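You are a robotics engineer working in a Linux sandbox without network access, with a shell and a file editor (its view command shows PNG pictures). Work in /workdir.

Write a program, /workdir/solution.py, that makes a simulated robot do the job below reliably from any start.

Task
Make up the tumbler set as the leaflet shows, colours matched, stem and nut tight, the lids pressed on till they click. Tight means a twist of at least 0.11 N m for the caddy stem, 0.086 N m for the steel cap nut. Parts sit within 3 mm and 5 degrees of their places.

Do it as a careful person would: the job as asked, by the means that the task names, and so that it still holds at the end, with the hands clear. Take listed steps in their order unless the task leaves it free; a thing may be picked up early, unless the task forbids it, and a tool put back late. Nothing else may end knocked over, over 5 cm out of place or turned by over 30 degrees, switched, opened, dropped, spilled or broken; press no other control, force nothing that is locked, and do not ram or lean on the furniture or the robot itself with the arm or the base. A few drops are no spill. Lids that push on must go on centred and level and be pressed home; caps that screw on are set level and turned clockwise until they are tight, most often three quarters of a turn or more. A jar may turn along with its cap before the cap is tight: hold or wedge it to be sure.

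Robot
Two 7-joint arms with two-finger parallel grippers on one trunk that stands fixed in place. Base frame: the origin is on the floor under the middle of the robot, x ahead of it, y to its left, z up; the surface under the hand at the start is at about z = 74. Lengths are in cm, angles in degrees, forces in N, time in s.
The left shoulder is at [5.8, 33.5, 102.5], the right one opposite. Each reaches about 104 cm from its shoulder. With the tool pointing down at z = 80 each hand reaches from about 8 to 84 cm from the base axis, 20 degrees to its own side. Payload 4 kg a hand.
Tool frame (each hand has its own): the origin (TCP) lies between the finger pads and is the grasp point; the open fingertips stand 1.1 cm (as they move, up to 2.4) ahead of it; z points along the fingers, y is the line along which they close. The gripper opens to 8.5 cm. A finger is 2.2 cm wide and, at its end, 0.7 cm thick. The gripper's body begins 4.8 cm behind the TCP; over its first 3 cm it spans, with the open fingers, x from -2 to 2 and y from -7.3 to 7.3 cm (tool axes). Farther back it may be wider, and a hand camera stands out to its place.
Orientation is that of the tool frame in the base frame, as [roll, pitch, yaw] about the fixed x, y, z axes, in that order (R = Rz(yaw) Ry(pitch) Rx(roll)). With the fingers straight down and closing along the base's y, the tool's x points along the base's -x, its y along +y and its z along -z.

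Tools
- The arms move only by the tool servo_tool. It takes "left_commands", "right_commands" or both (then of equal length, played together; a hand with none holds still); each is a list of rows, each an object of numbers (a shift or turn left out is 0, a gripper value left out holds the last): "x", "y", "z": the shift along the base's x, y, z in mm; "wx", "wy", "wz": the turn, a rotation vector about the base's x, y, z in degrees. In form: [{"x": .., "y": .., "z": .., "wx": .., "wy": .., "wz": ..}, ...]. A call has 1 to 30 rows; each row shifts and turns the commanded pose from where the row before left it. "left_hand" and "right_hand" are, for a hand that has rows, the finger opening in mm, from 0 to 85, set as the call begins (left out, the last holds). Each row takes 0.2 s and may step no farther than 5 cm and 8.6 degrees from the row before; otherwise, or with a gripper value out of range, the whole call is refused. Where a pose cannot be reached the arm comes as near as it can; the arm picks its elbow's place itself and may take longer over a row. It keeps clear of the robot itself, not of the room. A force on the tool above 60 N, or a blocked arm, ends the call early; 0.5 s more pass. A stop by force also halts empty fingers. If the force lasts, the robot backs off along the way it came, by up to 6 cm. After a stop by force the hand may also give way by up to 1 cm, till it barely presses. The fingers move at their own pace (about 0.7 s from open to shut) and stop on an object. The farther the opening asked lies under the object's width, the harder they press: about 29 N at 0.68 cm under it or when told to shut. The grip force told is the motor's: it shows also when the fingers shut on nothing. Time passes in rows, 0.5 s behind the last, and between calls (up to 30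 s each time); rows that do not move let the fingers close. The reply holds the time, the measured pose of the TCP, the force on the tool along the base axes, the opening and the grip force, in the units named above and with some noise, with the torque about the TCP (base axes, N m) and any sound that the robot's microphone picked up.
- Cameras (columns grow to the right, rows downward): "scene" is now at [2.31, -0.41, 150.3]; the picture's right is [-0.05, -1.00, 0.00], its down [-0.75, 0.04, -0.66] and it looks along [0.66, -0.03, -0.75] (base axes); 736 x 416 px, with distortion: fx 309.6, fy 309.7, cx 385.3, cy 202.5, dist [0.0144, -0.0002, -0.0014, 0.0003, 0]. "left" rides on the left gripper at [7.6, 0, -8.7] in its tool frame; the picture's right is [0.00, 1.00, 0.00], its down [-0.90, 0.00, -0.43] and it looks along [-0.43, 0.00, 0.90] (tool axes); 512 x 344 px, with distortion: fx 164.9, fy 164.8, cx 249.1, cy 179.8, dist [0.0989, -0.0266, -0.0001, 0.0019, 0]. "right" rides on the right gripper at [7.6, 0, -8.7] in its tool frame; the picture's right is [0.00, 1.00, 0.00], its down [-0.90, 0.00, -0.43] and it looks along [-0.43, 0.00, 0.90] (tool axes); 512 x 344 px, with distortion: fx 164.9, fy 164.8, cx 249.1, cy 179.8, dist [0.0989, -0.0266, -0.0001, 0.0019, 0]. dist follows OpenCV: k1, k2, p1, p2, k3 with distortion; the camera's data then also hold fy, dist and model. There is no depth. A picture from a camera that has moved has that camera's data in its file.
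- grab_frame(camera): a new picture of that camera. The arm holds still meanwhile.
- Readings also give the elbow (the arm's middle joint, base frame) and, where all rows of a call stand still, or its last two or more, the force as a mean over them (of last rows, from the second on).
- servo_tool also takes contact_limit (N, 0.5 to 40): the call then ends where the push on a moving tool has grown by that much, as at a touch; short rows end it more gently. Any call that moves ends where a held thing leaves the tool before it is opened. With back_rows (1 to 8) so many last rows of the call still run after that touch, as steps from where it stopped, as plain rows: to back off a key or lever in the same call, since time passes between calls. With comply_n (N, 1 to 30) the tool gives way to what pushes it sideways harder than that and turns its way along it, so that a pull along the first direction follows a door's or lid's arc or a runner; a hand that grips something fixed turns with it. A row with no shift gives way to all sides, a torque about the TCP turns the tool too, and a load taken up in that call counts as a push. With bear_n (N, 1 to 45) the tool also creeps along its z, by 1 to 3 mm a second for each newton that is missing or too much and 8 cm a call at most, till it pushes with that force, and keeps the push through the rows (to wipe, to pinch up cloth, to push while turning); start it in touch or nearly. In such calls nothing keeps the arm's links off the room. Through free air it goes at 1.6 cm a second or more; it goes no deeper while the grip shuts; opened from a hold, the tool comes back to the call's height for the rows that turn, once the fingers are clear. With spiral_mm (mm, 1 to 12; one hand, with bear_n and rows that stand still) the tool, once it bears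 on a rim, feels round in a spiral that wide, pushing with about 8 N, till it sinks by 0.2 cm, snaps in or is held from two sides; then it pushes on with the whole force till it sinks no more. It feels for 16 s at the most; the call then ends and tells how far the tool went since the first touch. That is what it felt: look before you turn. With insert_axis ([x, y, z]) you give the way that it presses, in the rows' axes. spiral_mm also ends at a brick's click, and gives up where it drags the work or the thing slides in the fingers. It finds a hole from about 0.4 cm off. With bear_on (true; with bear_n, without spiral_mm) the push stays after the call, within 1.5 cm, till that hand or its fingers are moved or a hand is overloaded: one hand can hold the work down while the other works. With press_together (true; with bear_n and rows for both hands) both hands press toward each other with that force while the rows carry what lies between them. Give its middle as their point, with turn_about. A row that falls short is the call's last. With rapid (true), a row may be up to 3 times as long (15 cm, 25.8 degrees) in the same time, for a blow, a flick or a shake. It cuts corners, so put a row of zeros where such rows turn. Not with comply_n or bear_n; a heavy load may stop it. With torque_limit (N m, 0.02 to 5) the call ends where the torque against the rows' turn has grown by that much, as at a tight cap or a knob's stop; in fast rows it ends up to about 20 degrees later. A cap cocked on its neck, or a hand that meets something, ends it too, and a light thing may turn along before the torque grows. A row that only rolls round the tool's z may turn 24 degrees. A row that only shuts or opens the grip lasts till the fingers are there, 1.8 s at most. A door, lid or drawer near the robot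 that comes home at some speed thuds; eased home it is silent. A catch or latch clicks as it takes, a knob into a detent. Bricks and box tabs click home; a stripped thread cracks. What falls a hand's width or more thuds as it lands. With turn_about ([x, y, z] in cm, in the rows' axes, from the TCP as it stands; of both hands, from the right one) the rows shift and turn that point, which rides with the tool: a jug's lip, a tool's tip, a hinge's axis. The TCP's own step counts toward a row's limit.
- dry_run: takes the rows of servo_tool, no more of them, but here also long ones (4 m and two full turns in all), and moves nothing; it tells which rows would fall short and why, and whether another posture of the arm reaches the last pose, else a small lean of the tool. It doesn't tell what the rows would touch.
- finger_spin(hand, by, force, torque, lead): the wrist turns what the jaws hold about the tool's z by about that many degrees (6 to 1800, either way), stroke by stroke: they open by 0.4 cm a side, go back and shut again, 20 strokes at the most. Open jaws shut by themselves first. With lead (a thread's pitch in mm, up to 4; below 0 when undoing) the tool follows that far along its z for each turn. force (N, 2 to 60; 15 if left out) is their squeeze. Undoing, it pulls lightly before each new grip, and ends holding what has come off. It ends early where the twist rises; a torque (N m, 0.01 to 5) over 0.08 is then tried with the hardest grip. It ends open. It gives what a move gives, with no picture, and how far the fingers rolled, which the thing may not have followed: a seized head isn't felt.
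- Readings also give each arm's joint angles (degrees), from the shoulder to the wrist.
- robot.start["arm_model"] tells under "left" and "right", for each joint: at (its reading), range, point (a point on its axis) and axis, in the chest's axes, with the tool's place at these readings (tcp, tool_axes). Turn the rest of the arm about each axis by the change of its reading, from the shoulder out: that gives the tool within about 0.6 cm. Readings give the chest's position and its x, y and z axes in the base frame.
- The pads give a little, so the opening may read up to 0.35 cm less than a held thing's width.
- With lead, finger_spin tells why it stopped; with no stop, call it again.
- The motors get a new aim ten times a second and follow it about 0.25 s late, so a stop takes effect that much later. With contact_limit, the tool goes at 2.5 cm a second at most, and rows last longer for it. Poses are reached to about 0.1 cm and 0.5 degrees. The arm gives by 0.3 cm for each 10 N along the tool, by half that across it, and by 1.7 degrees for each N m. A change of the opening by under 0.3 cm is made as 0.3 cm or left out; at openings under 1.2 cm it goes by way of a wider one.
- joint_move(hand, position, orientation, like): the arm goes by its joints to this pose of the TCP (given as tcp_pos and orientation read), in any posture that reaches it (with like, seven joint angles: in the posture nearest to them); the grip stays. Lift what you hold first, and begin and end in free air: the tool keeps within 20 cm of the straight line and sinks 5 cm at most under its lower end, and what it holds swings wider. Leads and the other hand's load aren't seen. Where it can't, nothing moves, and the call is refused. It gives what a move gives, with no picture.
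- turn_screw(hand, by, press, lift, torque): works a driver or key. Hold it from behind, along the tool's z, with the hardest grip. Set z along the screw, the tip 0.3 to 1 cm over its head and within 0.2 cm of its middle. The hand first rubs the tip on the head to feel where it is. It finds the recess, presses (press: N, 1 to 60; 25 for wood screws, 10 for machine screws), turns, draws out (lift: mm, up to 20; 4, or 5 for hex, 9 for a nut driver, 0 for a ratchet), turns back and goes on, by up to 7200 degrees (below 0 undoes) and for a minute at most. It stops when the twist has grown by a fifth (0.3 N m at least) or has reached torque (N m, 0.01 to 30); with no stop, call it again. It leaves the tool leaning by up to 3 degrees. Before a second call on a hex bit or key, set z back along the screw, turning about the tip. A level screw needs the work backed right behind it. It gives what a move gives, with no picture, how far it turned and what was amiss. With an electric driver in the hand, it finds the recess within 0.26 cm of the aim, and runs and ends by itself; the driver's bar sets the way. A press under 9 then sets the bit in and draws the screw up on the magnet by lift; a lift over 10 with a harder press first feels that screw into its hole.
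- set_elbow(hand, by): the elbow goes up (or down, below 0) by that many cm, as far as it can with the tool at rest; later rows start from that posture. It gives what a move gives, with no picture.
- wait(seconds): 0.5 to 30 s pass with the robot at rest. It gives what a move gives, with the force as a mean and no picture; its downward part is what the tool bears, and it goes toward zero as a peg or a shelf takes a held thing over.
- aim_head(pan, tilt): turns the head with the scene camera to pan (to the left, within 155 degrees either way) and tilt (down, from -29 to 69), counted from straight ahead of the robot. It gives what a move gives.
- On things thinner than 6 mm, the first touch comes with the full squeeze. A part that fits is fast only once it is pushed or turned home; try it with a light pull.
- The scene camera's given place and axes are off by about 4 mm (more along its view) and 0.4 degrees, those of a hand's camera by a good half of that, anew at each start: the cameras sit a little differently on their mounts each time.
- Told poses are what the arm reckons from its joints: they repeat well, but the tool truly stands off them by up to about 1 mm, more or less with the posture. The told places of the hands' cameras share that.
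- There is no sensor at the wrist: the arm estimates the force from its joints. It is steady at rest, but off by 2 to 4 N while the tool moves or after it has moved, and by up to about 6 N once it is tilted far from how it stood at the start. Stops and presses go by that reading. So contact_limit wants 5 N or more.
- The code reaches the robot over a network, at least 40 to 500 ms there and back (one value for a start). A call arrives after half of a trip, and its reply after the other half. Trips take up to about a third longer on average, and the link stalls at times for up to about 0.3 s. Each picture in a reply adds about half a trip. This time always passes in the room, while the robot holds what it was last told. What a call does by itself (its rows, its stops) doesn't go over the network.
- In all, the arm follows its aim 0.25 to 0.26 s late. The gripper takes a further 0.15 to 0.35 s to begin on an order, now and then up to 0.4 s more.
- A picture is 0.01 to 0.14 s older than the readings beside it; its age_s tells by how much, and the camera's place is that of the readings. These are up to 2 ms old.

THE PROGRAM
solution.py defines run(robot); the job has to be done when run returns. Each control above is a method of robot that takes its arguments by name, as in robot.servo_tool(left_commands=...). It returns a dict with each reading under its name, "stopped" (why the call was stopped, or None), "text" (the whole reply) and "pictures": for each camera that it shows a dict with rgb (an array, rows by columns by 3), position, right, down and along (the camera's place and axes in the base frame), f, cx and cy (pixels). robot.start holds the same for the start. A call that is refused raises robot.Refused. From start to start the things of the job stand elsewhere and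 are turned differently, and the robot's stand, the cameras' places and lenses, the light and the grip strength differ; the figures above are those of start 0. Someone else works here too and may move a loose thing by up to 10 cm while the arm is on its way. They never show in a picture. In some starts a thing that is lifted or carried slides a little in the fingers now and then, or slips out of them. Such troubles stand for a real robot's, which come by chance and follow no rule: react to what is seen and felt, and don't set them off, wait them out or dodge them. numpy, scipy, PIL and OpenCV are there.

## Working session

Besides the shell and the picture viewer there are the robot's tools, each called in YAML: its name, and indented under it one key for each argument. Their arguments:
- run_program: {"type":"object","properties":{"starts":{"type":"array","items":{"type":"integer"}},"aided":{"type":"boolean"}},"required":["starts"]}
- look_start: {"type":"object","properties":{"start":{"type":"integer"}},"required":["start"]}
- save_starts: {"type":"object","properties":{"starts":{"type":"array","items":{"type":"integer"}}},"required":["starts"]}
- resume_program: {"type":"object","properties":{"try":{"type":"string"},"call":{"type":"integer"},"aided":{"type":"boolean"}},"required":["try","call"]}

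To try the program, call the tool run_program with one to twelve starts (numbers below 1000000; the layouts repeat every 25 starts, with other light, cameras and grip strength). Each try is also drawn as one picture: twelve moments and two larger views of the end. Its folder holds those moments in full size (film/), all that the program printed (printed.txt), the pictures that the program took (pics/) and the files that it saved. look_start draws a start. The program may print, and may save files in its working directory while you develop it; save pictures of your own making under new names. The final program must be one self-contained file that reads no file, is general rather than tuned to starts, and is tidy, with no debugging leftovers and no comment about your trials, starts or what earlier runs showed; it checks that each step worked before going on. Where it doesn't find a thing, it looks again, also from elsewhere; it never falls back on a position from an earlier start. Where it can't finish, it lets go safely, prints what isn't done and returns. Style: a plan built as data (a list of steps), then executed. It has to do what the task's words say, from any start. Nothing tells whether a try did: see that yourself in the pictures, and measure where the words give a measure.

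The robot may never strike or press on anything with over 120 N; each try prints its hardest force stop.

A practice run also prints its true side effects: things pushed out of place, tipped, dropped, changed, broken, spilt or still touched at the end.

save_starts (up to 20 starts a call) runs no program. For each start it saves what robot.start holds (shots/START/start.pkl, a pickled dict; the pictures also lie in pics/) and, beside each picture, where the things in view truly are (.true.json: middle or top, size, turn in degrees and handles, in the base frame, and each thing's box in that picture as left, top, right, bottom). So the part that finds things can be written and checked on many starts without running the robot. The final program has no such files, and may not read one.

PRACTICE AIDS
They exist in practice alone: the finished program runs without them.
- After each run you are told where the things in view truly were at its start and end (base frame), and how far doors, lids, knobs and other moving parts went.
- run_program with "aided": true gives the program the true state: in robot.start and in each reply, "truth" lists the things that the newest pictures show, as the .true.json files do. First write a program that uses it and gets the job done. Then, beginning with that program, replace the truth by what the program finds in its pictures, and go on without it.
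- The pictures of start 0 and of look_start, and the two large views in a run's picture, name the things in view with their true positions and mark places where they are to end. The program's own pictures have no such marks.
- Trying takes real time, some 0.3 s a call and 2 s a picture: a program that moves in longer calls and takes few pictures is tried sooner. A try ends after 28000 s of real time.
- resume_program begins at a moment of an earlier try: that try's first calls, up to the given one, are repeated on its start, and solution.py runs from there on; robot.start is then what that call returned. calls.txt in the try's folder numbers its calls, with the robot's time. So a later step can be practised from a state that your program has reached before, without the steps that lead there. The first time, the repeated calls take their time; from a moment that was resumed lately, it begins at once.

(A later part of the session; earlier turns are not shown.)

View /tmp/a.png

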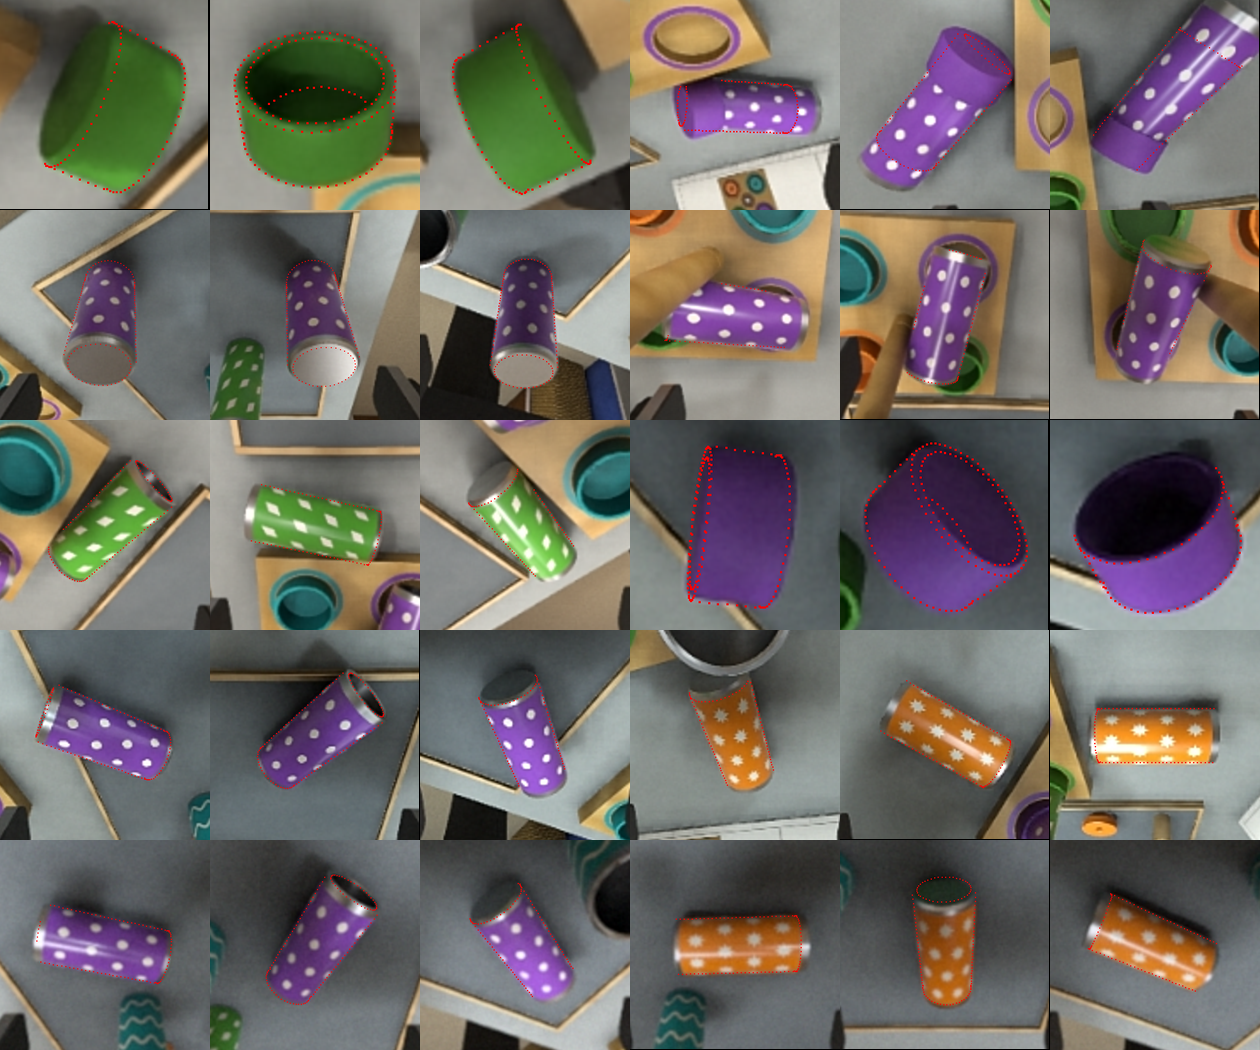

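```bash
cd /workdir && wc -l src/*.py && cat src/10_head.py src/20_vision.py
```

```text
   330 src/10_head.py
   498 src/20_vision.py
   289 src/30_arm.py
   131 src/40_room.py
    91 src/50_bench.py
   743 src/60_job.py
    54 src/70_plan.py
  2136 total
"""Make up the tumbler set: stem, grip, nut, boots, tumblers, lids and straws, in the leaflet's order.

Lengths are in cm, angles in degrees, forces in N; places are in the base frame unless said otherwise.
"""
import math
from dataclasses import dataclass, field, replace
from functools import cache
from itertools import islice, permutations

import cv2
import numpy as np
from scipy.ndimage import binary_erosion, binary_fill_holes, gaussian_filter1d
from scipy.sparse.csgraph import dijkstra
from scipy.spatial.transform import Rotation

# ----------------------------------------------------------------------------------------------
# What the kit and the robot measure
# ----------------------------------------------------------------------------------------------

TABLE = 74.0
TABLE_FRONT = 45.0
TRAY_FLOOR = TABLE + 0.6
TRAY_RIM = TABLE + 1.25
TRAY_HALF = np.array([15.2, 14.2])
CADDY_TOP = TABLE + 2.2
CADDY_HALF = 8.5
WELLS = 4.4 * np.array([[1, 1, 0], [1, -1, 0], [-1, -1, 0], [-1, 1, 0]])
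RING_RADIUS = 3.17
STUD_HEIGHT = 1.1
COLOURS = ("purple", "green", "orange", "teal")
UP = np.array([0.0, 0.0, 1.0])


@dataclass(frozen=True)
class Shape:
    """A round part: its sections (radius, bottom, top) and the circles (radius, height) that show as edges.

    `bore` is the inner radius of a cup that is shallow enough for its floor to show.
    """
    sections: tuple
    circles: tuple = ()
    bore: float = 0.0

    @property
    def radius(self):
        return max(section[0] for section in self.sections)

    @property
    def height(self):
        return self.sections[-1][2]

    def resting(self, place, azimuth, tilt):
        """The pose in which the shape touches down on a place while it is tilted toward an azimuth."""
        rot = turn(UP * azimuth) @ turn([0, tilt, 0])
        axis = rot[:, 2]
        lowest = min(z * axis[2] - radius * flat(axis) for radius, *ends in self.sections for z in ends)
        return Pose(place - lowest * UP - axis * [1, 1, 0] * self.height / 2, rot)


SHAPES = {
    "stem": Shape(((0.88, 0, 15.0), (0.25, 15.0, 17.9)), ((0.88, 0), (0.88, 15.0), (0.22, 17.9))),
    "grip": Shape(((2.2, 0, 1.8),), ((0.33, 0), (2.2, 0.06), (2.19, 1.78), (0.33, 1.78))),
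    "nut": Shape(((0.93, 0, 1.25), (0.8, 1.25, 1.65)), ((0.95, 0), (0.81, 1.65))),
    "boot": Shape(((2.5, 0, 2.6),), ((2.5, 0.26), (2.48, 2.57), (2.13, 2.57), (2.12, 0.4)), bore=2.13),
    "tumbler": Shape(((2.1, 0, 9.5),), ((2.1, 0.3), (1.79, 9.47))),
    "lid": Shape(((1.75, 0, 0.7), (2.2, 0.7, 1.7)),
                 ((0.42, 0), (1.72, 0.03), (2.2, 0.83), (2.17, 1.68), (0.42, 1.68))),
    "straw": Shape(((0.4, 0, 11.6), (0.6, 11.6, 14.2)), ((0.4, 0), (0.6, 11.6), (0.6, 14.2), (0.3, 14.2))),
    "holder": Shape(((1.1, 0, 3.4),), ((1.1, 0), (1.1, 3.4))),
    "pin": Shape(((0.35, 0, 1.1),)),
}
SNUG = ("boot", "tumbler", "lid")  # once fitted, these have so little play that they tell where the caddy is

# Hue, saturation and brightness (as a multiple of the table's) after white balance.
TINTS = {
    "purple": ((255, 305), (0.22, 2), (0.2, 9)),
    "green": ((78, 135), (0.22, 2), (0.2, 9)),
    "teal": ((158, 198), (0.24, 2), (0.2, 9)),
    "orange": ((12, 35), (0.56, 2), (0.3, 9)),
    "brown": ((8, 29), (0.28, 0.7), (0.25, 1.45)),
    "wood": ((29, 52), (0.26, 0.8), (0.5, 9)),
}


class Trouble(Exception):
    """A step did not work out; it may be tried again."""


def turn(vector):
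    """The rotation matrix of a rotation vector in degrees."""
    return Rotation.from_rotvec(vector, degrees=True).as_matrix()


def unit(vector):
    return vector / np.maximum(np.linalg.norm(vector, axis=-1, keepdims=True), 1e-9)


def angle_between(first, second):
    return math.degrees(math.acos(min(max(unit(first) @ unit(second), -1), 1)))


def wrap(angle):
    return (angle + 180.0) % 360.0 - 180.0


def flat(vector):
    """The horizontal length of a vector, or of each of many."""
    return np.linalg.norm(np.asarray(vector)[..., :2], axis=-1)


def ring(count):
    """Horizontal unit vectors spread evenly round a circle."""
    angles = (np.arange(count) + 0.5) * 2 * math.pi / count
    return np.stack([np.cos(angles), np.sin(angles), np.zeros(count)], axis=1)


def grid(*axes):
    return np.stack(np.meshgrid(*axes, indexing="ij"), axis=-1).reshape(-1, len(axes))


def steps(half, step):
    """Evenly spaced values from about -half to half, zero among them."""
    count = int(round(half / step))
    return np.arange(-count, count + 1) * step


def tip_reach(width):
    """How far the fingertips stand ahead of the TCP at an opening."""
    return 1.1 + 0.94 * (math.sqrt(5.715 ** 2 - (width / 2 - 0.5) ** 2) - 4.31)


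def hand_boxes(width):
    """The gripper at an opening, as boxes (lower corner, upper corner) in the tool frame."""
    half, tip = width / 2, tip_reach(width)
    finger = [((-1.1, half, tip - 1.5), (1.1, half + 0.8, tip)),
              ((-1.1, half, tip - 3.8), (1.1, half + 1.2, tip - 1.5)),
              ((-1.8, half - 0.2, tip - 5.2), (1.8, half + 3.2, tip - 3.8)),
              ((-2.0, max(half - 1.6, 0), -7.8), (2.0, min(half + 4.4, 7.3), tip - 5.2))]
    mirrored = [((lo[0], -hi[1], lo[2]), (hi[0], -lo[1], hi[2])) for lo, hi in finger]
    body = [((-2.0, -3.6, -7.8), (2.0, 3.6, -4.8)),
            ((-2.0, -7.3, -10.3), (2.0, 7.3, -6.8)),
            ((-5.9, -2.3, -12.2), (-3.0, 2.3, -8.3)),
            ((-3.8, -2.2, -22.0), (3.8, 2.2, -10.2)),
            ((-2.2, -3.8, -22.0), (2.2, 3.8, -10.2)),
            ((-4.8, -6.0, -36.0), (4.8, 6.0, -21.0)),
            ((3.0, -4.7, -17.5), (8.5, 4.7, -13.5)),
            ((5.7, -2.3, -11.8), (10.4, 2.3, -7.8))]
    return np.array(finger + mirrored + body, float)


@dataclass
class Pose:
    pos: np.ndarray
    rot: np.ndarray = field(default_factory=lambda: np.eye(3))

    @property
    def axis(self):
        return self.rot[:, 2]

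    @property
    def tilt(self):
        return angle_between(self.axis, UP)

    @property
    def yaw(self):
        return math.degrees(math.atan2(self.rot[1, 0], self.rot[0, 0]))

    def tilt_toward(self, azimuth):
        return math.degrees(math.atan2(self.axis @ turn(UP * azimuth)[:, 0], self.axis[2]))

    def place(self, local):
        return np.asarray(local, float) @ self.rot.T + self.pos

    def local(self, points):
        return (np.asarray(points, float) - self.pos) @ self.rot

    def inverse(self):
        return Pose(-self.pos @ self.rot, self.rot.T)

    def shifted(self, by):
        return Pose(self.pos + by, self.rot)

    def __matmul__(self, other):
        return Pose(self.place(other.pos), self.rot @ other.rot)


@dataclass(eq=False)
class Part:
    """A round part; its pose has the origin in the middle of its foot and z along its axis.

    In a grip, `squash` is the share of its width that is left along its y. It is taken to stand upright unless it has
    been `studied` from several sides.
    """
    kind: str
    colour: str
    pose: Pose = None
    last_seen: np.ndarray = None
    squash: float = 1.0
    studied: bool = False
    clicked: bool = False

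    @property
    def shape(self):
        return SHAPES[self.kind]

    @property
    def name(self):
        return f"{self.colour} {self.kind}" if self.colour in COLOURS else self.kind

    @property
    def middle(self):
        return self.pose.place(UP * self.shape.height / 2)

    def lose(self):
        self.last_seen, self.pose, self.squash, self.studied = self.middle, None, 1.0, False

    def outline(self, eye):
        """Points on the edges that may show from the eye, and their tangents, in the part's frame."""
        points, tangents = [], []
        for radius, height in self.shape.circles:
            spokes = ring(max(12, int(radius * 24)))
            points.append(spokes * radius + UP * height)
            tangents.append(np.cross(UP, spokes))
        bearing = math.atan2(eye[1], eye[0])
        for radius, bottom, top in self.shape.sections:
            if flat(eye) > 1.2 * radius and top - bottom > 0.5:
                heights = np.arange(bottom + 0.2, top - 0.1, 0.3)[:, None]
                for side in (-1, 1):
                    angle = bearing + side * math.acos(radius / flat(eye))
                    points.append(radius * np.array([math.cos(angle), math.sin(angle), 0]) + UP * heights)
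                    tangents.append(UP + 0 * heights)
        points, tangents = np.concatenate(points), np.concatenate(tangents)
        shown = ~self.blocks(points, eye, -0.07)
        return points[shown] * [1, self.squash, 1], tangents[shown] * [1, self.squash, 1]

    def hulls(self, margin):
        """Sets of points whose convex hulls make up the part."""
        return [self.pose.place(np.concatenate([ring(16) * (radius + margin) + UP * z for z in (bottom, top)]))
                for radius, bottom, top in self.shape.sections]

    def skin(self):
        """Points spread over the part's surface."""
        return self.pose.place(np.concatenate([
            ring(max(3, int(radius * 8))) * radius + UP * z for radius, bottom, top in self.shape.sections
            for z in np.linspace(bottom, top, int((top - bottom) / 0.9) + 2)] + [[UP * self.shape.height]]))

    def blocks(self, points, eye, margin):
        """Which of the points (in the part's frame) the part hides from the eye."""
        rays = eye - points
        rise = np.where(abs(rays[:, 2]) < 1e-6, 1e-6, rays[:, 2])
        nearest = -np.sum(points[:, :2] * rays[:, :2], axis=1) / np.maximum(flat(rays) ** 2, 1e-9)
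        hidden = np.zeros(len(points), bool)
        for radius, bottom, top in self.shape.sections:
            ends = (np.array([[bottom - margin], [top + margin]]) - points[:, 2]) / rise
            first, last = np.maximum(ends.min(axis=0), 0), np.minimum(ends.max(axis=0), 1)
            closest = points + np.minimum(np.maximum(nearest, first), last)[:, None] * rays
            hidden |= (first < last) & (flat(closest) < radius + margin)
        if self.shape.bore and eye[2] > self.shape.height:
            mouth = points + rays * ((self.shape.height - points[:, 2]) / rise)[:, None]
            hidden &= (flat(points) > self.shape.bore) | (flat(mouth) > self.shape.bore - 0.1) | (points[:, 2] < 0.3)
        return hidden


@dataclass(eq=False)
class Caddy:
    """The wooden base and the parts that are fitted to it; its pose has the origin in the middle of its top."""
    pose: Pose
    colours: tuple = ()
    parts: list = field(default_factory=list)
    missed: bool = False
    colour = "wood"

    @property
    def rings(self):
        return [Band(colour, self.pose.place(well + 2.85 * ring(24)), 0.0) for colour, well in zip(self.colours, WELLS)]

    def move_to(self, pose):
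        change = pose @ self.pose.inverse()
        for part in self.parts:
            part.pose = change @ part.pose
        self.pose = pose

    def outline(self, eye):
        spokes = ring(48)
        points = [well + RING_RADIUS * spokes for well in WELLS]
        tangents = [np.cross(UP, spokes)] * len(WELLS)
        seats = [(part, self.pose.inverse() @ part.pose) for part in self.parts]
        for part, seat in seats:
            if part.kind in SNUG:
                own_points, own_tangents = part.outline(seat.local(eye))
                points.append(seat.place(own_points))
                tangents.append(own_tangents @ seat.rot.T)
        points, tangents = np.concatenate(points), np.concatenate(tangents)
        hidden = self.blocks(points, eye, -0.07)
        for part, seat in seats:
            hidden |= part.blocks(seat.local(points), seat.local(eye), -0.07 if part.kind in SNUG else 0.15)
        return points[~hidden], tangents[~hidden]

    def hulls(self, margin):
        sides = np.linspace(-1, 1, 5) * (CADDY_HALF + margin)
        return [self.pose.place(grid(sides, sides, [TABLE - CADDY_TOP, 0]))]

    def skin(self):
        return self.pose.place([UP * STUD_HEIGHT])

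    @staticmethod
    def blocks(points, eye, margin):
        """Which of the points (in the caddy's frame) lie under its top as seen from the eye."""
        crossing = points + (eye - points) * (-points[:, 2] / (eye[2] - points[:, 2]))[:, None]
        return (points[:, 2] < margin) & (abs(crossing[:, :2]).max(axis=1) < CADDY_HALF + margin)


@dataclass
class Band:
    """A narrow strip of one colour along some points, with a depth under them: a tray's rim or a well's ring."""
    colour: str
    points: np.ndarray
    depth: float

    def hulls(self, margin):
        sides = [-0.3 - margin, 0.3 + margin]
        return self.points[:, None] + grid(sides, sides, [-self.depth, 0])


def square_outline(half, step):
    """Points along the sides of a rectangle with these half lengths."""
    along_x, along_y = np.arange(-half[0], half[0], step), np.arange(-half[1], half[1], step)
    return np.concatenate([grid(along_x, [-half[1], half[1]], [0]), grid([-half[0], half[0]], along_y, [0])])


# ----------------------------------------------------------------------------------------------
# Pictures
# ----------------------------------------------------------------------------------------------

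class View:
    """One picture with its camera. `mount` corrects the told camera pose; `hand` is (tool pose, opening)."""

    def __init__(self, picture, mount=None, hand=None, balance=None):
        self.image = picture["rgb"].astype(np.float32)
        left, _, right = np.linalg.svd(np.array([picture["right"], picture["down"], picture["along"]], float).T)
        self.told = Pose(np.array(picture["position"], float), left @ right)
        self.pose = self.told @ mount if mount else self.told
        self.focal = np.array([picture["f"], picture.get("fy", picture["f"])])
        self.centre = np.array([picture["cx"], picture["cy"]])
        self.lens = np.array(picture.get("dist", np.zeros(5)), float)
        self.hand = hand
        self.smooth = cv2.GaussianBlur(self.image, (0, 0), 0.7)
        greys = self.read(self.smooth, grid(np.arange(46.0, 84), np.arange(-55.0, 50), [TABLE]))
        greys = greys[(greys.min(axis=1) > 45) & (np.ptp(greys, axis=1) < 0.3 * greys.max(axis=1))]
        if len(greys) < 20:
            greys = np.full((1, 3), 120.0)
        self.balance = np.median(greys / greys.mean(axis=1, keepdims=True), axis=0) if balance is None else balance
        self.hsv = cv2.cvtColor((self.smooth / self.balance / np.median(greys)).astype(np.float32), cv2.COLOR_RGB2HSV)
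        soft = cv2.GaussianBlur(self.image, (0, 0), 1.0)
        self.slopes = [cv2.Sobel(soft, cv2.CV_32F, 1 - k, k, scale=0.125) for k in (0, 1)]

    @property
    def eye(self):
        return self.pose.pos

    def project(self, points):
        """The pixels of points; those far outside the lens's field land outside the picture."""
        local = self.pose.local(points)
< truncated lines 373-549 >
...ambda trial: tracing.misfit(freedom.apply(start, trial)), tracing.weights, values,
                       np.array(freedom.spread, float))
    return tracing.fit(freedom.apply(start, values))


def measure_mount(views, caddy):
    """Fit the caddy's pose together with the mount of the camera that took the views, which they take on."""
    def pose_for(values):
        for view in views:
            view.pose = view.told @ Pose(values[6:9], turn(values[9:]))
        return LYING_FLAT.apply(caddy.pose, values[:6])

    def pose_in(view):
        pose = caddy.pose
        for shift, step, lift, swing in ((2.4, 0.2, steps(1.2, 0.3), [0]), (0.4, 0.1, steps(0.4, 0.2), steps(3, 1))):
            near = steps(shift, step)
            pose = best_match([view], caddy, pose, grid(near, near, lift, [0], [0], swing))[0]
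        return measure([view], caddy, pose, Freedom((2, 2, 0.5, 0.5, 0.5, 10))).pose

    poses = [pose_in(view) for view in views]
    values, spread = np.zeros(12), np.array((2, 2, 0.05, 0.05, 0.05, 10) + (0.3, 0.3, 0.5) + (0.4,) * 3)
    for _ in range(3):
        tracing = Tracing(views, poses, caddy, (), 1.5)
        values = solve(lambda trial: tracing.misfit(pose_for(trial)), tracing.weights, values, spread, 8)
        poses = [pose_for(values)] * len(views)
    return tracing.fit(poses[0])


# ----------------------------------------------------------------------------------------------
# Finding things by their colour and size
# ----------------------------------------------------------------------------------------------

WORK_AREA = (np.arange(44.0, 88.0, 0.4), np.arange(-70.0, 62.0, 0.4))


def from_above(view, layer, height):
    """A map of the work area at a height, read from a layer of the picture."""
    return view.read(layer.astype(np.float32), grid(*WORK_AREA, [height])).reshape(len(WORK_AREA[0]), -1)


def find_square(chart, inside, outside, height, yaws):
    """The level pose at which the chart is high at the inside points and low at the outside points, and its score."""
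    size = int(np.linalg.norm(outside, axis=1).max() / 0.4) + 2
    best = (None, 0.0)
    for yaw in yaws:
        kernel = np.zeros((2 * size + 1, 2 * size + 1), np.float32)
        for points, sign in ((inside, 1.0), (outside, -1.0)):
            cells = np.rint((points @ turn(UP * yaw).T)[:, :2] / 0.4).astype(int) + size
            np.add.at(kernel, tuple(cells.T), sign / len(points))
        score = cv2.filter2D(chart, -1, kernel, borderType=cv2.BORDER_CONSTANT)
        row, column = np.unravel_index(score.argmax(), score.shape)
        if score.max() > best[1]:
            best = (Pose(np.array([WORK_AREA[0][row], WORK_AREA[1][column], height]), turn(UP * yaw)), score.max())
    return best


def find_caddy(view):
    """The caddy, or None."""
    wood = from_above(view, np.maximum(view.tint("wood"), view.tint("orange")), CADDY_TOP)
    pose, score = find_square(wood, square_outline([8.0, 8.0], 0.2), square_outline([10.0, 9.4], 0.2), CADDY_TOP,
                              steps(44, 2))
    if score < 0.4:
        return None
    caddy = Caddy(pose)
    near = steps(1.4, 0.2)
    pose = best_match([view], caddy, pose, grid(near, near, [0], [0], [0], steps(4, 2)))[0]
    caddy.pose = measure([view], caddy, pose, LYING_FLAT).pose
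    return caddy


def ring_colours(view, caddy):
    """The colour of each well's ring: the four colours dealt out so that they suit the picture best."""
    shades = np.array([np.median(view.read(view.image, caddy.pose.place(well + 2.92 * ring(36))), axis=0)
                       for well in WELLS]) / view.balance
    shades = np.log(shades / shades.mean(axis=1, keepdims=True))
    looks = {"purple": (0.2, -0.8, 0.6), "green": (-0.1, 0.7, -0.6), "orange": (0.7, 0.0, -0.7),
             "teal": (-0.8, 0.3, 0.5)}
    return max(permutations(COLOURS), key=lambda order: np.sum(shades * [looks[colour] for colour in order]))


def find_tray(view, caddy, outward):
    """The pose of the tray to the left (1) or right (-1) of the caddy, known by its thin wooden rim, or None."""
    red, _, blue = (view.smooth / view.balance).transpose(2, 0, 1)
    warmth = from_above(view, (red - blue) / (red + blue + 20), TRAY_RIM)
    lines = np.clip(cv2.morphologyEx(warmth, cv2.MORPH_TOPHAT, np.ones((5, 5))) / 0.1, 0, 1)
    lines *= from_above(view, view.unexplained([caddy]), TRAY_RIM) * (outward * (WORK_AREA[1] - caddy.pose.pos[1]) > 0)
    outside = np.concatenate([square_outline(TRAY_HALF + gap, 0.2) for gap in (-1.4, 1.4)])
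    pose, score = find_square(lines.astype(np.float32), square_outline(TRAY_HALF, 0.2), outside, TRAY_RIM, steps(20, 1))
    return pose if score > 0.25 else None


def floor_at(places, trays):
    """The height of the tray or table under each place."""
    heights = np.full(len(places), TABLE)
    for tray in trays:
        heights[np.all(abs(tray.local(places)[:, :2]) < TRAY_HALF, axis=1)] = TRAY_FLOOR
    return heights


def probes(kind):
    """Points (away from the camera, sideways, up) of a standing part: in its colour, beside it, and in its hole."""
    radius, bottom, top = max(SHAPES[kind].sections)
    tall = top - bottom > 3
    heights = np.linspace(bottom + 0.3, top - (2.6 if kind == "tumbler" else 0.3), 8 if tall else 2)
    arc = ring(16)
    near, far = arc[arc[:, 0] < 0], arc[arc[:, 0] > 0]
    inside = [near[1:-1] * (radius - 0.3) + UP * height for height in heights]
    beside = [grid([0], [-radius - 0.5, radius + 0.5], heights), near * (radius + 0.5) + UP * bottom]
    hole = np.zeros((0, 3))
    if kind == "tumbler":
        hole = arc * 1.2 + UP * top
    else:
        inside.append(arc * (radius - 0.3) + UP * top)
        beside.append(far * (radius + 0.5) + UP * top)
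    if kind in ("lid", "grip"):
        hole = arc[::4] * 0.12 + UP * (top - 0.1)
    if kind == "boot":
        inside.append(arc * 0.4 + UP * top)
    return np.concatenate(inside), np.concatenate(beside), hole


def glint(view, feet, free):
    """For each foot place, how much it looks like bare steel: a grey highlight, darker all round; NaN if hidden."""
    top = feet + UP * (SHAPES["nut"].height - 0.4)
    layers = np.dstack([view.hsv[..., 2], view.hsv[..., 1], free])
    middle, around = view.read(layers, top), view.read(layers, top[:, None] + 0.85 * ring(10))
    contrast = (middle[:, 0] - around[..., 0].max(axis=1)) / np.maximum(middle[:, 0], 0.3)
    grey = np.clip((0.42 - np.maximum(middle[:, 1], np.median(around[..., 1], axis=1))) / 0.12, 0, 1)
    shown = (middle[:, 2] > 0.9) & (around[..., 2].mean(axis=1) > 0.75)
    return np.where(shown, np.clip(contrast / 0.25, 0, 1.5) * grey, np.nan)


def likeness(view, part, feet, free):
    """For each foot place, how much the free pixels look like the part standing there; NaN where it is hidden."""
    if part.kind == "nut":
        return glint(view, feet, free)
    away = unit((feet - view.eye) * [1, 1, 0])
    frames = np.stack([away, np.cross(UP, away), UP + 0 * away], axis=1)
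    layers = np.dstack([view.tint(part.colour) * free, view.hsv[..., 2] * free, free])

    def means(points):
        tint, bright, share = view.read(layers, feet[:, None] + points @ frames).mean(axis=1).T
        return tint / np.maximum(share, 0.01), bright / np.maximum(share, 0.01), share

    inside, beside, hole = probes(part.kind)
    filled, bright, share = means(inside)
    score = filled - 0.7 * means(beside)[0]
    if part.kind == "tumbler":
        _, in_mouth, mouth_share = means(hole)
        score = np.minimum(score / 0.85, 1) * (0.4 + 0.6 * np.clip((0.7 - in_mouth) / 0.4, 0, 1))
        share = np.minimum(2 * share, mouth_share)
    elif hole.size:
        score *= 0.8 + 0.2 * np.clip(2.5 * (1 - means(hole)[1] / np.maximum(bright, 0.01)), 0, 1)
    return np.where(share > 0.4, score * np.minimum(0.7 + 0.4 * share, 1), np.nan)


def spot(view, part, trays, others, around=None, within=1.2):
    """The pose where the standing part shows best, anywhere or around a place, and its score (NaN if hidden)."""
    free = view.unexplained(others)
    if around is None:
        feet = grid(*WORK_AREA, [TABLE])
    else:
        near = steps(within, 0.2 if within < 3 else 0.3)
        feet = grid(near, near, [0]) + around
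    feet[:, 2] = floor_at(feet, trays)
    if len(feet) > 1000 and part.colour in TINTS:
        tint = cv2.blur(view.tint(part.colour) * free, (5, 5))
        _, bottom, top = max(part.shape.sections)
        feet = feet[np.mean([view.read(tint, feet + UP * z) for z in np.linspace(bottom, top, 5)], axis=0) > 0.15]
    elif len(feet) <= 1000 and np.mean(np.isnan(likeness(view, part, feet[::7], free))) > 0.3:
        return None, math.nan
    scores = likeness(view, part, feet, free) if len(feet) else np.array([np.nan])
    if np.all(np.isnan(scores)):
        return None, math.nan
    return Pose(feet[np.nanargmax(scores)]), float(np.nanmax(scores))


def spot_all(view, parts, trays, others):
    """Find standing parts anywhere in a view, the clearest first; sets their poses and returns those found."""
    found = []
    for needed in (0.85, 0.72, 0.55):
        for part in parts:
            if part not in found:
                pose, score = spot(view, part, trays, list(others) + found)
                if score > needed:
                    part.pose = pose
                    found.append(part)
    return found


# ----------------------------------------------------------------------------------------------
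# Finding things that lie in any way
# ----------------------------------------------------------------------------------------------

def colour_chart(view, part, others):
    """For each pixel, how well it has the part's colour, unless one of the other things accounts for that."""
    if part.colour == "steel":
        bright = np.clip(100 * view.hsv[..., 2], 0, 255).astype(np.uint8)
        ground = cv2.medianBlur(bright, 31).astype(np.float32)
        tint = np.clip((abs(bright - ground) / (ground + 10) - 0.12) / 0.12, 0, 1) * (view.hsv[..., 1] < 0.45)
    else:
        tint = view.tint(part.colour)
        others = [other for other in others
                  if other.colour == part.colour or {other.colour, part.colour} == {"wood", "brown"}]
    chart = cv2.morphologyEx(tint * view.unexplained(others), cv2.MORPH_CLOSE, np.ones((5, 5)))
    return np.maximum(chart, binary_erosion(binary_fill_holes(chart > 0.5)))


def patches(view, part, others):
    """The places that have much of the part's colour to spare, those near where it was last seen first."""
    places = grid(*WORK_AREA, [TRAY_RIM])
    chart = from_above(view, colour_chart(view, part, others), TRAY_RIM + 0.5)
    amount = cv2.GaussianBlur(chart, (0, 0), 1.0 + part.shape.radius).ravel() * (places[:, 0] < 84)
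    if part.last_seen is not None:
        amount *= 1 - flat(places - part.last_seen) / 80
    while amount.max() > 0.25:
        place = places[amount.argmax()]
        amount[flat(places - place) < 3 + part.shape.height / 2] = 0
        yield place


def frames_along(axes):
    """For each unit vector, a rotation matrix that has it as its z."""
    across = unit(np.cross([0.36, 0.48, 0.8], axes))
    return np.stack([np.cross(across, axes), across, axes], axis=-1)


def coloured_faces(part):
    """The height of the middle of a part's coloured body; points on that, from there, and their areas as normals."""
    radius, bottom, top = max(part.shape.sections, key=lambda section: section[0] * (section[2] - section[1]))
    if part.kind == "tumbler":
        bottom, top = bottom + 0.3, top - 0.6
    half, levels = (top - bottom) / 2, math.ceil(2 * math.sqrt((top - bottom) / radius))
    spokes = ring(20)
    points = [spokes * radius + UP * half * level for level in (2 * np.arange(levels) + 1) / levels - 1]
    areas = [spokes * radius * 2 * half / levels] * levels
    for end, share in () if part.kind == "tumbler" else grid([-1, 1], [0.41, 0.71, 0.91]):
        points.append(spokes * radius * share + UP * end * half)
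        areas.append(0 * spokes + UP * end * radius ** 2 / 6)
    return bottom + half, np.concatenate(points), np.concatenate(areas)


def poses_by_colour(views, part, others, around):
    """A few unlike poses near a place in which the part covers most of its colour and least else, each either way up.

    Random poses are bred from the best so far of each slant.
    """
    random, reach = np.random.default_rng(0), max(part.shape.radius, part.shape.height / 2)
    height, points, areas = coloured_faces(part)
    slants = unit(np.concatenate([[UP], ring(6) + UP * 1.7, ring(10) + UP * 0.6, ring(12)[:6]]))
    votes = []
    for view in views:
        chart = colour_chart(view, part, others)
        votes.append(cv2.GaussianBlur(chart - (1 - chart) * (0.3 + 0.7 * view.unexplained(others)), (0, 0), 1.5))

    def cover(middles, axes):
        frames, total = frames_along(axes).transpose(0, 2, 1), 0.0
        placed, facing = middles[:, None] + points @ frames, areas @ frames
        for view, vote in zip(views, votes):
            rays = view.eye - placed
            shown = np.maximum(np.sum(facing * rays, axis=2), 0) / np.linalg.norm(rays, axis=2) ** 3
            total += np.sum(shown * view.read(vote, placed), axis=1)
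        return total

    axes = unit(random.normal(size=(6000, 3)) * np.array([[1, 1, 1], [1, 1, 0], [0.1, 0.1, 1]])[np.arange(6000) % 3])
    middles = around + random.normal(0, 1, axes.shape) * [1 + reach / 2, 1 + reach / 2, 0.7]
    middles[:, 2] += height * abs(axes[:, 2]) + part.shape.radius * flat(axes)
    for scatter in (1.0, 0.7, 0.5, 0.35, 0.25, 0.18, 0.12, 0.08, 0.0):
        order = np.argsort(-cover(middles, axes))
        firsts = np.sort(np.unique(abs(axes[order] @ slants.T).argmax(axis=1), return_index=True)[1])
        best = np.repeat(order[np.r_[firsts[:12], :6]], 80) if scatter else order[firsts[:3]]
        middles = middles[best] + random.normal(0, scatter, (len(best), 3))
        axes = unit(axes[best] + random.normal(0, 0.8 * scatter / reach, (len(best), 3)))
    return [Pose(middle - height * axis, frames_along(axis))
            for middle, along in zip(middles, axes) for axis in (along, -along)]


def measure_anyhow(views, part, poses, others):
    """The best fit of a part's outline from any of some rough poses."""
    random, pivot = np.random.default_rng(0), UP * part.shape.height / 2
    swing, fits = 25 / max(pivot[2], part.shape.radius), []
    for pose in poses:
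        for scale in (1.0, 0.4):
            freedom = Freedom((0.5, 0.5, 0.5, swing, swing, 0.001), pose.rot, pivot)
            changes = random.normal(size=(1500, 6)) * freedom.spread * scale / 2
            pose = best_match(views, part, pose, changes, freedom, others)[0]
        fits.append(measure(views, part, pose, freedom, others))
        LOG("   any", fits[-1].pose.place(pivot), fits[-1].pose.axis, round(fits[-1].support, 2), fits[-1].points)
    return max(fits, key=lambda fit: fit.points * (fit.support - 0.45))
```

```bash
cd /workdir && sed -n 28,222p src/20_vision.py
```

```text
    def eye(self):
        return self.pose.pos

    def project(self, points):
        """The pixels of points; those far outside the lens's field land outside the picture."""
        local = self.pose.local(points)
        plane = local[..., :2] / np.maximum(local[..., 2:], 1e-3)
        x, y = plane[..., 0], plane[..., 1]
        square = np.minimum(x * x + y * y, 3.6)
        k1, k2, p1, p2, k3 = self.lens
        radial = 1 + square * (k1 + square * (k2 + square * k3))
        tangential = np.stack([2 * p1 * x * y + p2 * (square + 2 * x * x),
                               2 * p2 * x * y + p1 * (square + 2 * y * y)], axis=-1)
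        bent = plane * radial[..., None] + np.where(square[..., None] < 3.6, tangential, 0)
        return np.clip(bent * self.focal + self.centre, -1e4, 1e4)

    @staticmethod
    def sample(image, pixels, method=cv2.INTER_LINEAR):
        """The image's values at an array of pixels."""
        listed = np.asarray(pixels, np.float32).reshape(-1, 2)
        padded = np.concatenate([listed, np.zeros((1024 - len(listed) % 1024, 2), np.float32)])
        values = cv2.remap(image, padded.reshape(-1, 1024, 2), None, method)
        return values.reshape(-1, *image.shape[2:])[:len(listed)].reshape(pixels.shape[:-1] + image.shape[2:])

    def read(self, image, points):
        return self.sample(image, self.project(points))

    def tint(self, colour):
        """For each pixel, from 0 to 1, how well it has that colour."""
        share = np.ones(self.hsv.shape[:2], np.float32)
        for channel, ((low, high), ramp) in enumerate(zip(TINTS[colour], (5.0, 0.1, 0.15))):
            value = self.hsv[..., channel]
            share *= np.clip(np.minimum(value - low, high - value) / ramp + 0.5, 0, 1)
        return share

    def shows(self, points, others=(), margin=0.15):
        """Which of the points lie in the picture, hidden neither by the gripper nor by the other things."""
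        listed = points.reshape(-1, 3)
        pixels = self.project(listed)
        shown = np.all((pixels > 3) & (pixels < np.array(self.image.shape[1::-1]) - 4), axis=1)
        if self.hand:
            tool, width = self.hand
            eye = tool.local(self.eye)
            rays = tool.local(listed) - eye
            rays = np.where(abs(rays) < 1e-6, 1e-6, rays)
            for low, high in hand_boxes(width)[:-3]:
                first, second = (low - 0.08 - eye) / rays, (high + 0.08 - eye) / rays
                enter, leave = np.minimum(first, second).max(axis=1), np.maximum(first, second).min(axis=1)
                shown &= ~((enter < leave) & (enter < 1.05) & (leave > 0))
        for other in others:
            shown &= ~other.blocks(other.pose.local(listed), other.pose.local(self.eye), margin)
        return shown.reshape(points.shape[:-1])

    def unexplained(self, others, margin=0.3):
        """For each pixel, 1 where it shows neither the gripper nor one of the other things."""
        hulls = [hull for other in others for hull in other.hulls(margin)]
        if self.hand:
            tool, width = self.hand
            hulls += [tool.place(grid(*np.linspace(low - 0.1, high + 0.1, 4).T))
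                      for low, high in hand_boxes(width)[:-5]]
        mask = np.ones(self.image.shape[:2], np.float32)
        for hull in hulls:
            hull = hull[self.pose.local(hull)[:, 2] > 1.0]
            if len(hull) > 2:
                cv2.fillConvexPoly(mask, cv2.convexHull(np.rint(self.project(hull)).astype(np.int32)), 0.0)
        return mask

    def edges(self, thing, pose, others):
        """The visible outline of a thing: points in its own frame, their pixels and the normals there."""
        points, tangents = thing.outline(pose.local(self.eye))
        shown = self.shows(pose.place(points), others)
        points, tangents = points[shown], tangents[shown]
        pixels = self.project(pose.place(points))
        along = unit(self.project(pose.place(points + 0.01 * tangents)) - pixels)
        return points, pixels, along[:, ::-1] * [1, -1]

    def edge_strength(self, pixels, normals):
        """From 0 to 1, how strong an edge runs through each pixel, across its normal."""
        across = sum(self.sample(slope, pixels) * normals[..., k:k + 1] for k, slope in enumerate(self.slopes))
        strength = np.linalg.norm(across, axis=-1)
        return strength / (strength + 14.0)

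    def trace(self, pixels, normals, reach):
        """The strongest edge within reach of each pixel along its normal: where it is, and a weight for it."""
        offsets = steps(reach + 1.5, 0.25)
        profiles = self.sample(self.image, pixels[:, None] + offsets[:, None] * normals[:, None], cv2.INTER_CUBIC)
        slope = 4 * np.linalg.norm(gaussian_filter1d(profiles, 2.4, axis=1, order=1, mode="nearest"), axis=2)
        before, middle, after = slope[:, :-2], slope[:, 1:-1], slope[:, 2:]
        offsets = offsets[1:-1]
        peaks = (middle > before) & (middle >= after) & (abs(offsets) <= reach)
        merit = peaks * middle * np.exp(-0.5 * (offsets / reach) ** 2)
        best = (np.arange(len(pixels)), merit.argmax(axis=1))
        bend = np.minimum(before[best] - 2 * middle[best] + after[best], -1e-6)
        found = offsets[best[1]] + np.clip(0.125 * (before[best] - after[best]) / bend, -0.25, 0.25)
        return pixels + found[:, None] * normals, np.clip((middle[best] - 5) / 20, 0, 1) * peaks[best]


# ----------------------------------------------------------------------------------------------
# Measuring things by their edges
# ----------------------------------------------------------------------------------------------

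@dataclass
class Freedom:
    """How a pose may change: about a pivot in the thing, by shifts and turns along `axes`, with these spreads."""
    spread: tuple
    axes: np.ndarray = field(default_factory=lambda: np.eye(3))
    pivot: np.ndarray = field(default_factory=lambda: np.zeros(3))

    def apply(self, pose, change):
        rot = turn(self.axes @ change[3:]) @ pose.rot
        return Pose(pose.place(self.pivot) + self.axes @ change[:3] - rot @ self.pivot, rot)


STANDING = Freedom((2, 2, 0.001, 0.001, 0.001, 0.001))
LYING_FLAT = Freedom((2, 2, 0.001, 0.001, 0.001, 10))


@dataclass
class Fit:
    """A measured pose, with the share of the visible outline that lies on edges and how many points that has."""
    pose: Pose
    support: float
    points: int

    @property
    def good(self):
        return self.support > 0.45 and self.points >= 20


def best_match(views, thing, pose, changes, freedom=STANDING, others=()):
    """Of the given changes to a pose, the pose whose outline lies best on edges, and how well."""
    turns = Rotation.from_rotvec(changes[:, 3:] @ freedom.axes.T, degrees=True).as_matrix()
    total, count = np.zeros(len(changes)), 0
    for view in views:
        points, _, normals = view.edges(thing, pose, others)
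        arms = (points - freedom.pivot) @ pose.rot.T
        moved = arms @ turns.transpose(0, 2, 1) + (pose.place(freedom.pivot) + changes[:, :3] @ freedom.axes.T)[:, None]
        total += view.edge_strength(view.project(moved), normals).sum(axis=1)
        count += len(points)
    return freedom.apply(pose, changes[total.argmax()]), total.max() / max(count, 1)


def solve(misfit, weights, values, spread, rounds=4):
    """Robust least squares of misfits in pixels, with values that are expected near zero."""
    for _ in range(rounds):
        now = misfit(values)
        slopes = np.stack([(misfit(values + 1e-3 * step) - now) / 1e-3 for step in np.eye(len(values))], axis=1)
        trust = weights / (1 + (now / 0.5) ** 2)
        values = values - np.linalg.solve(slopes.T @ (slopes * trust[:, None]) + np.diag(spread ** -2.0),
                                          slopes.T @ (now * trust) + values / spread ** 2)
    return values


class Tracing:
    """The edges that were found near a thing's outline in each of some views, at a pose for each."""

    def __init__(self, views, poses, thing, others, reach):
        self.views, self.outlines, weights = views, [], []
        for view, pose in zip(views, poses):
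            points, pixels, normals = view.edges(thing, pose, others)
            found, weight = view.trace(pixels, normals, reach)
            self.outlines.append((points, found, normals))
            weights.append(weight)
        self.weights = np.concatenate(weights)

    def misfit(self, pose):
        return np.concatenate([np.sum((view.project(pose.place(points)) - found) * normals, axis=1)
                               for view, (points, found, normals) in zip(self.views, self.outlines)])

    def fit(self, pose):
        on_edges = (abs(self.misfit(pose)) < 0.8) & (self.weights > 0.1)
        return Fit(pose, float(on_edges.sum() / max(len(on_edges), 1)), len(on_edges))


def measure(views, thing, start, freedom=STANDING, others=(), search=0.0):
    """Fit a thing's outline to the edges in the views, starting within `search` of a pose."""
    if search:
        near = steps(search, max(0.08, search / 12))
        start = best_match(views, thing, start, grid(near, near, [0], [0], [0], [0]), STANDING, others)[0]
    values = np.zeros(6)
    for reach in (2.5, 1.5, 1.25):
        tracing = Tracing(views, [freedom.apply(start, values)] * len(views), thing, others, reach)
        values = solve(lambda trial: tracing.misfit(freedom.apply(start, trial)), tracing.weights, values,
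                       np.array(freedom.spread, float))
    return tracing.fit(freedom.apply(start, values))


def measure_mount(views, caddy):
    """Fit the caddy's pose together with the mount of the camera that took the views, which they take on."""
    def pose_for(values):
        for view in views:
            view.pose = view.told @ Pose(values[6:9], turn(values[9:]))
        return LYING_FLAT.apply(caddy.pose, values[:6])

    def pose_in(view):
```

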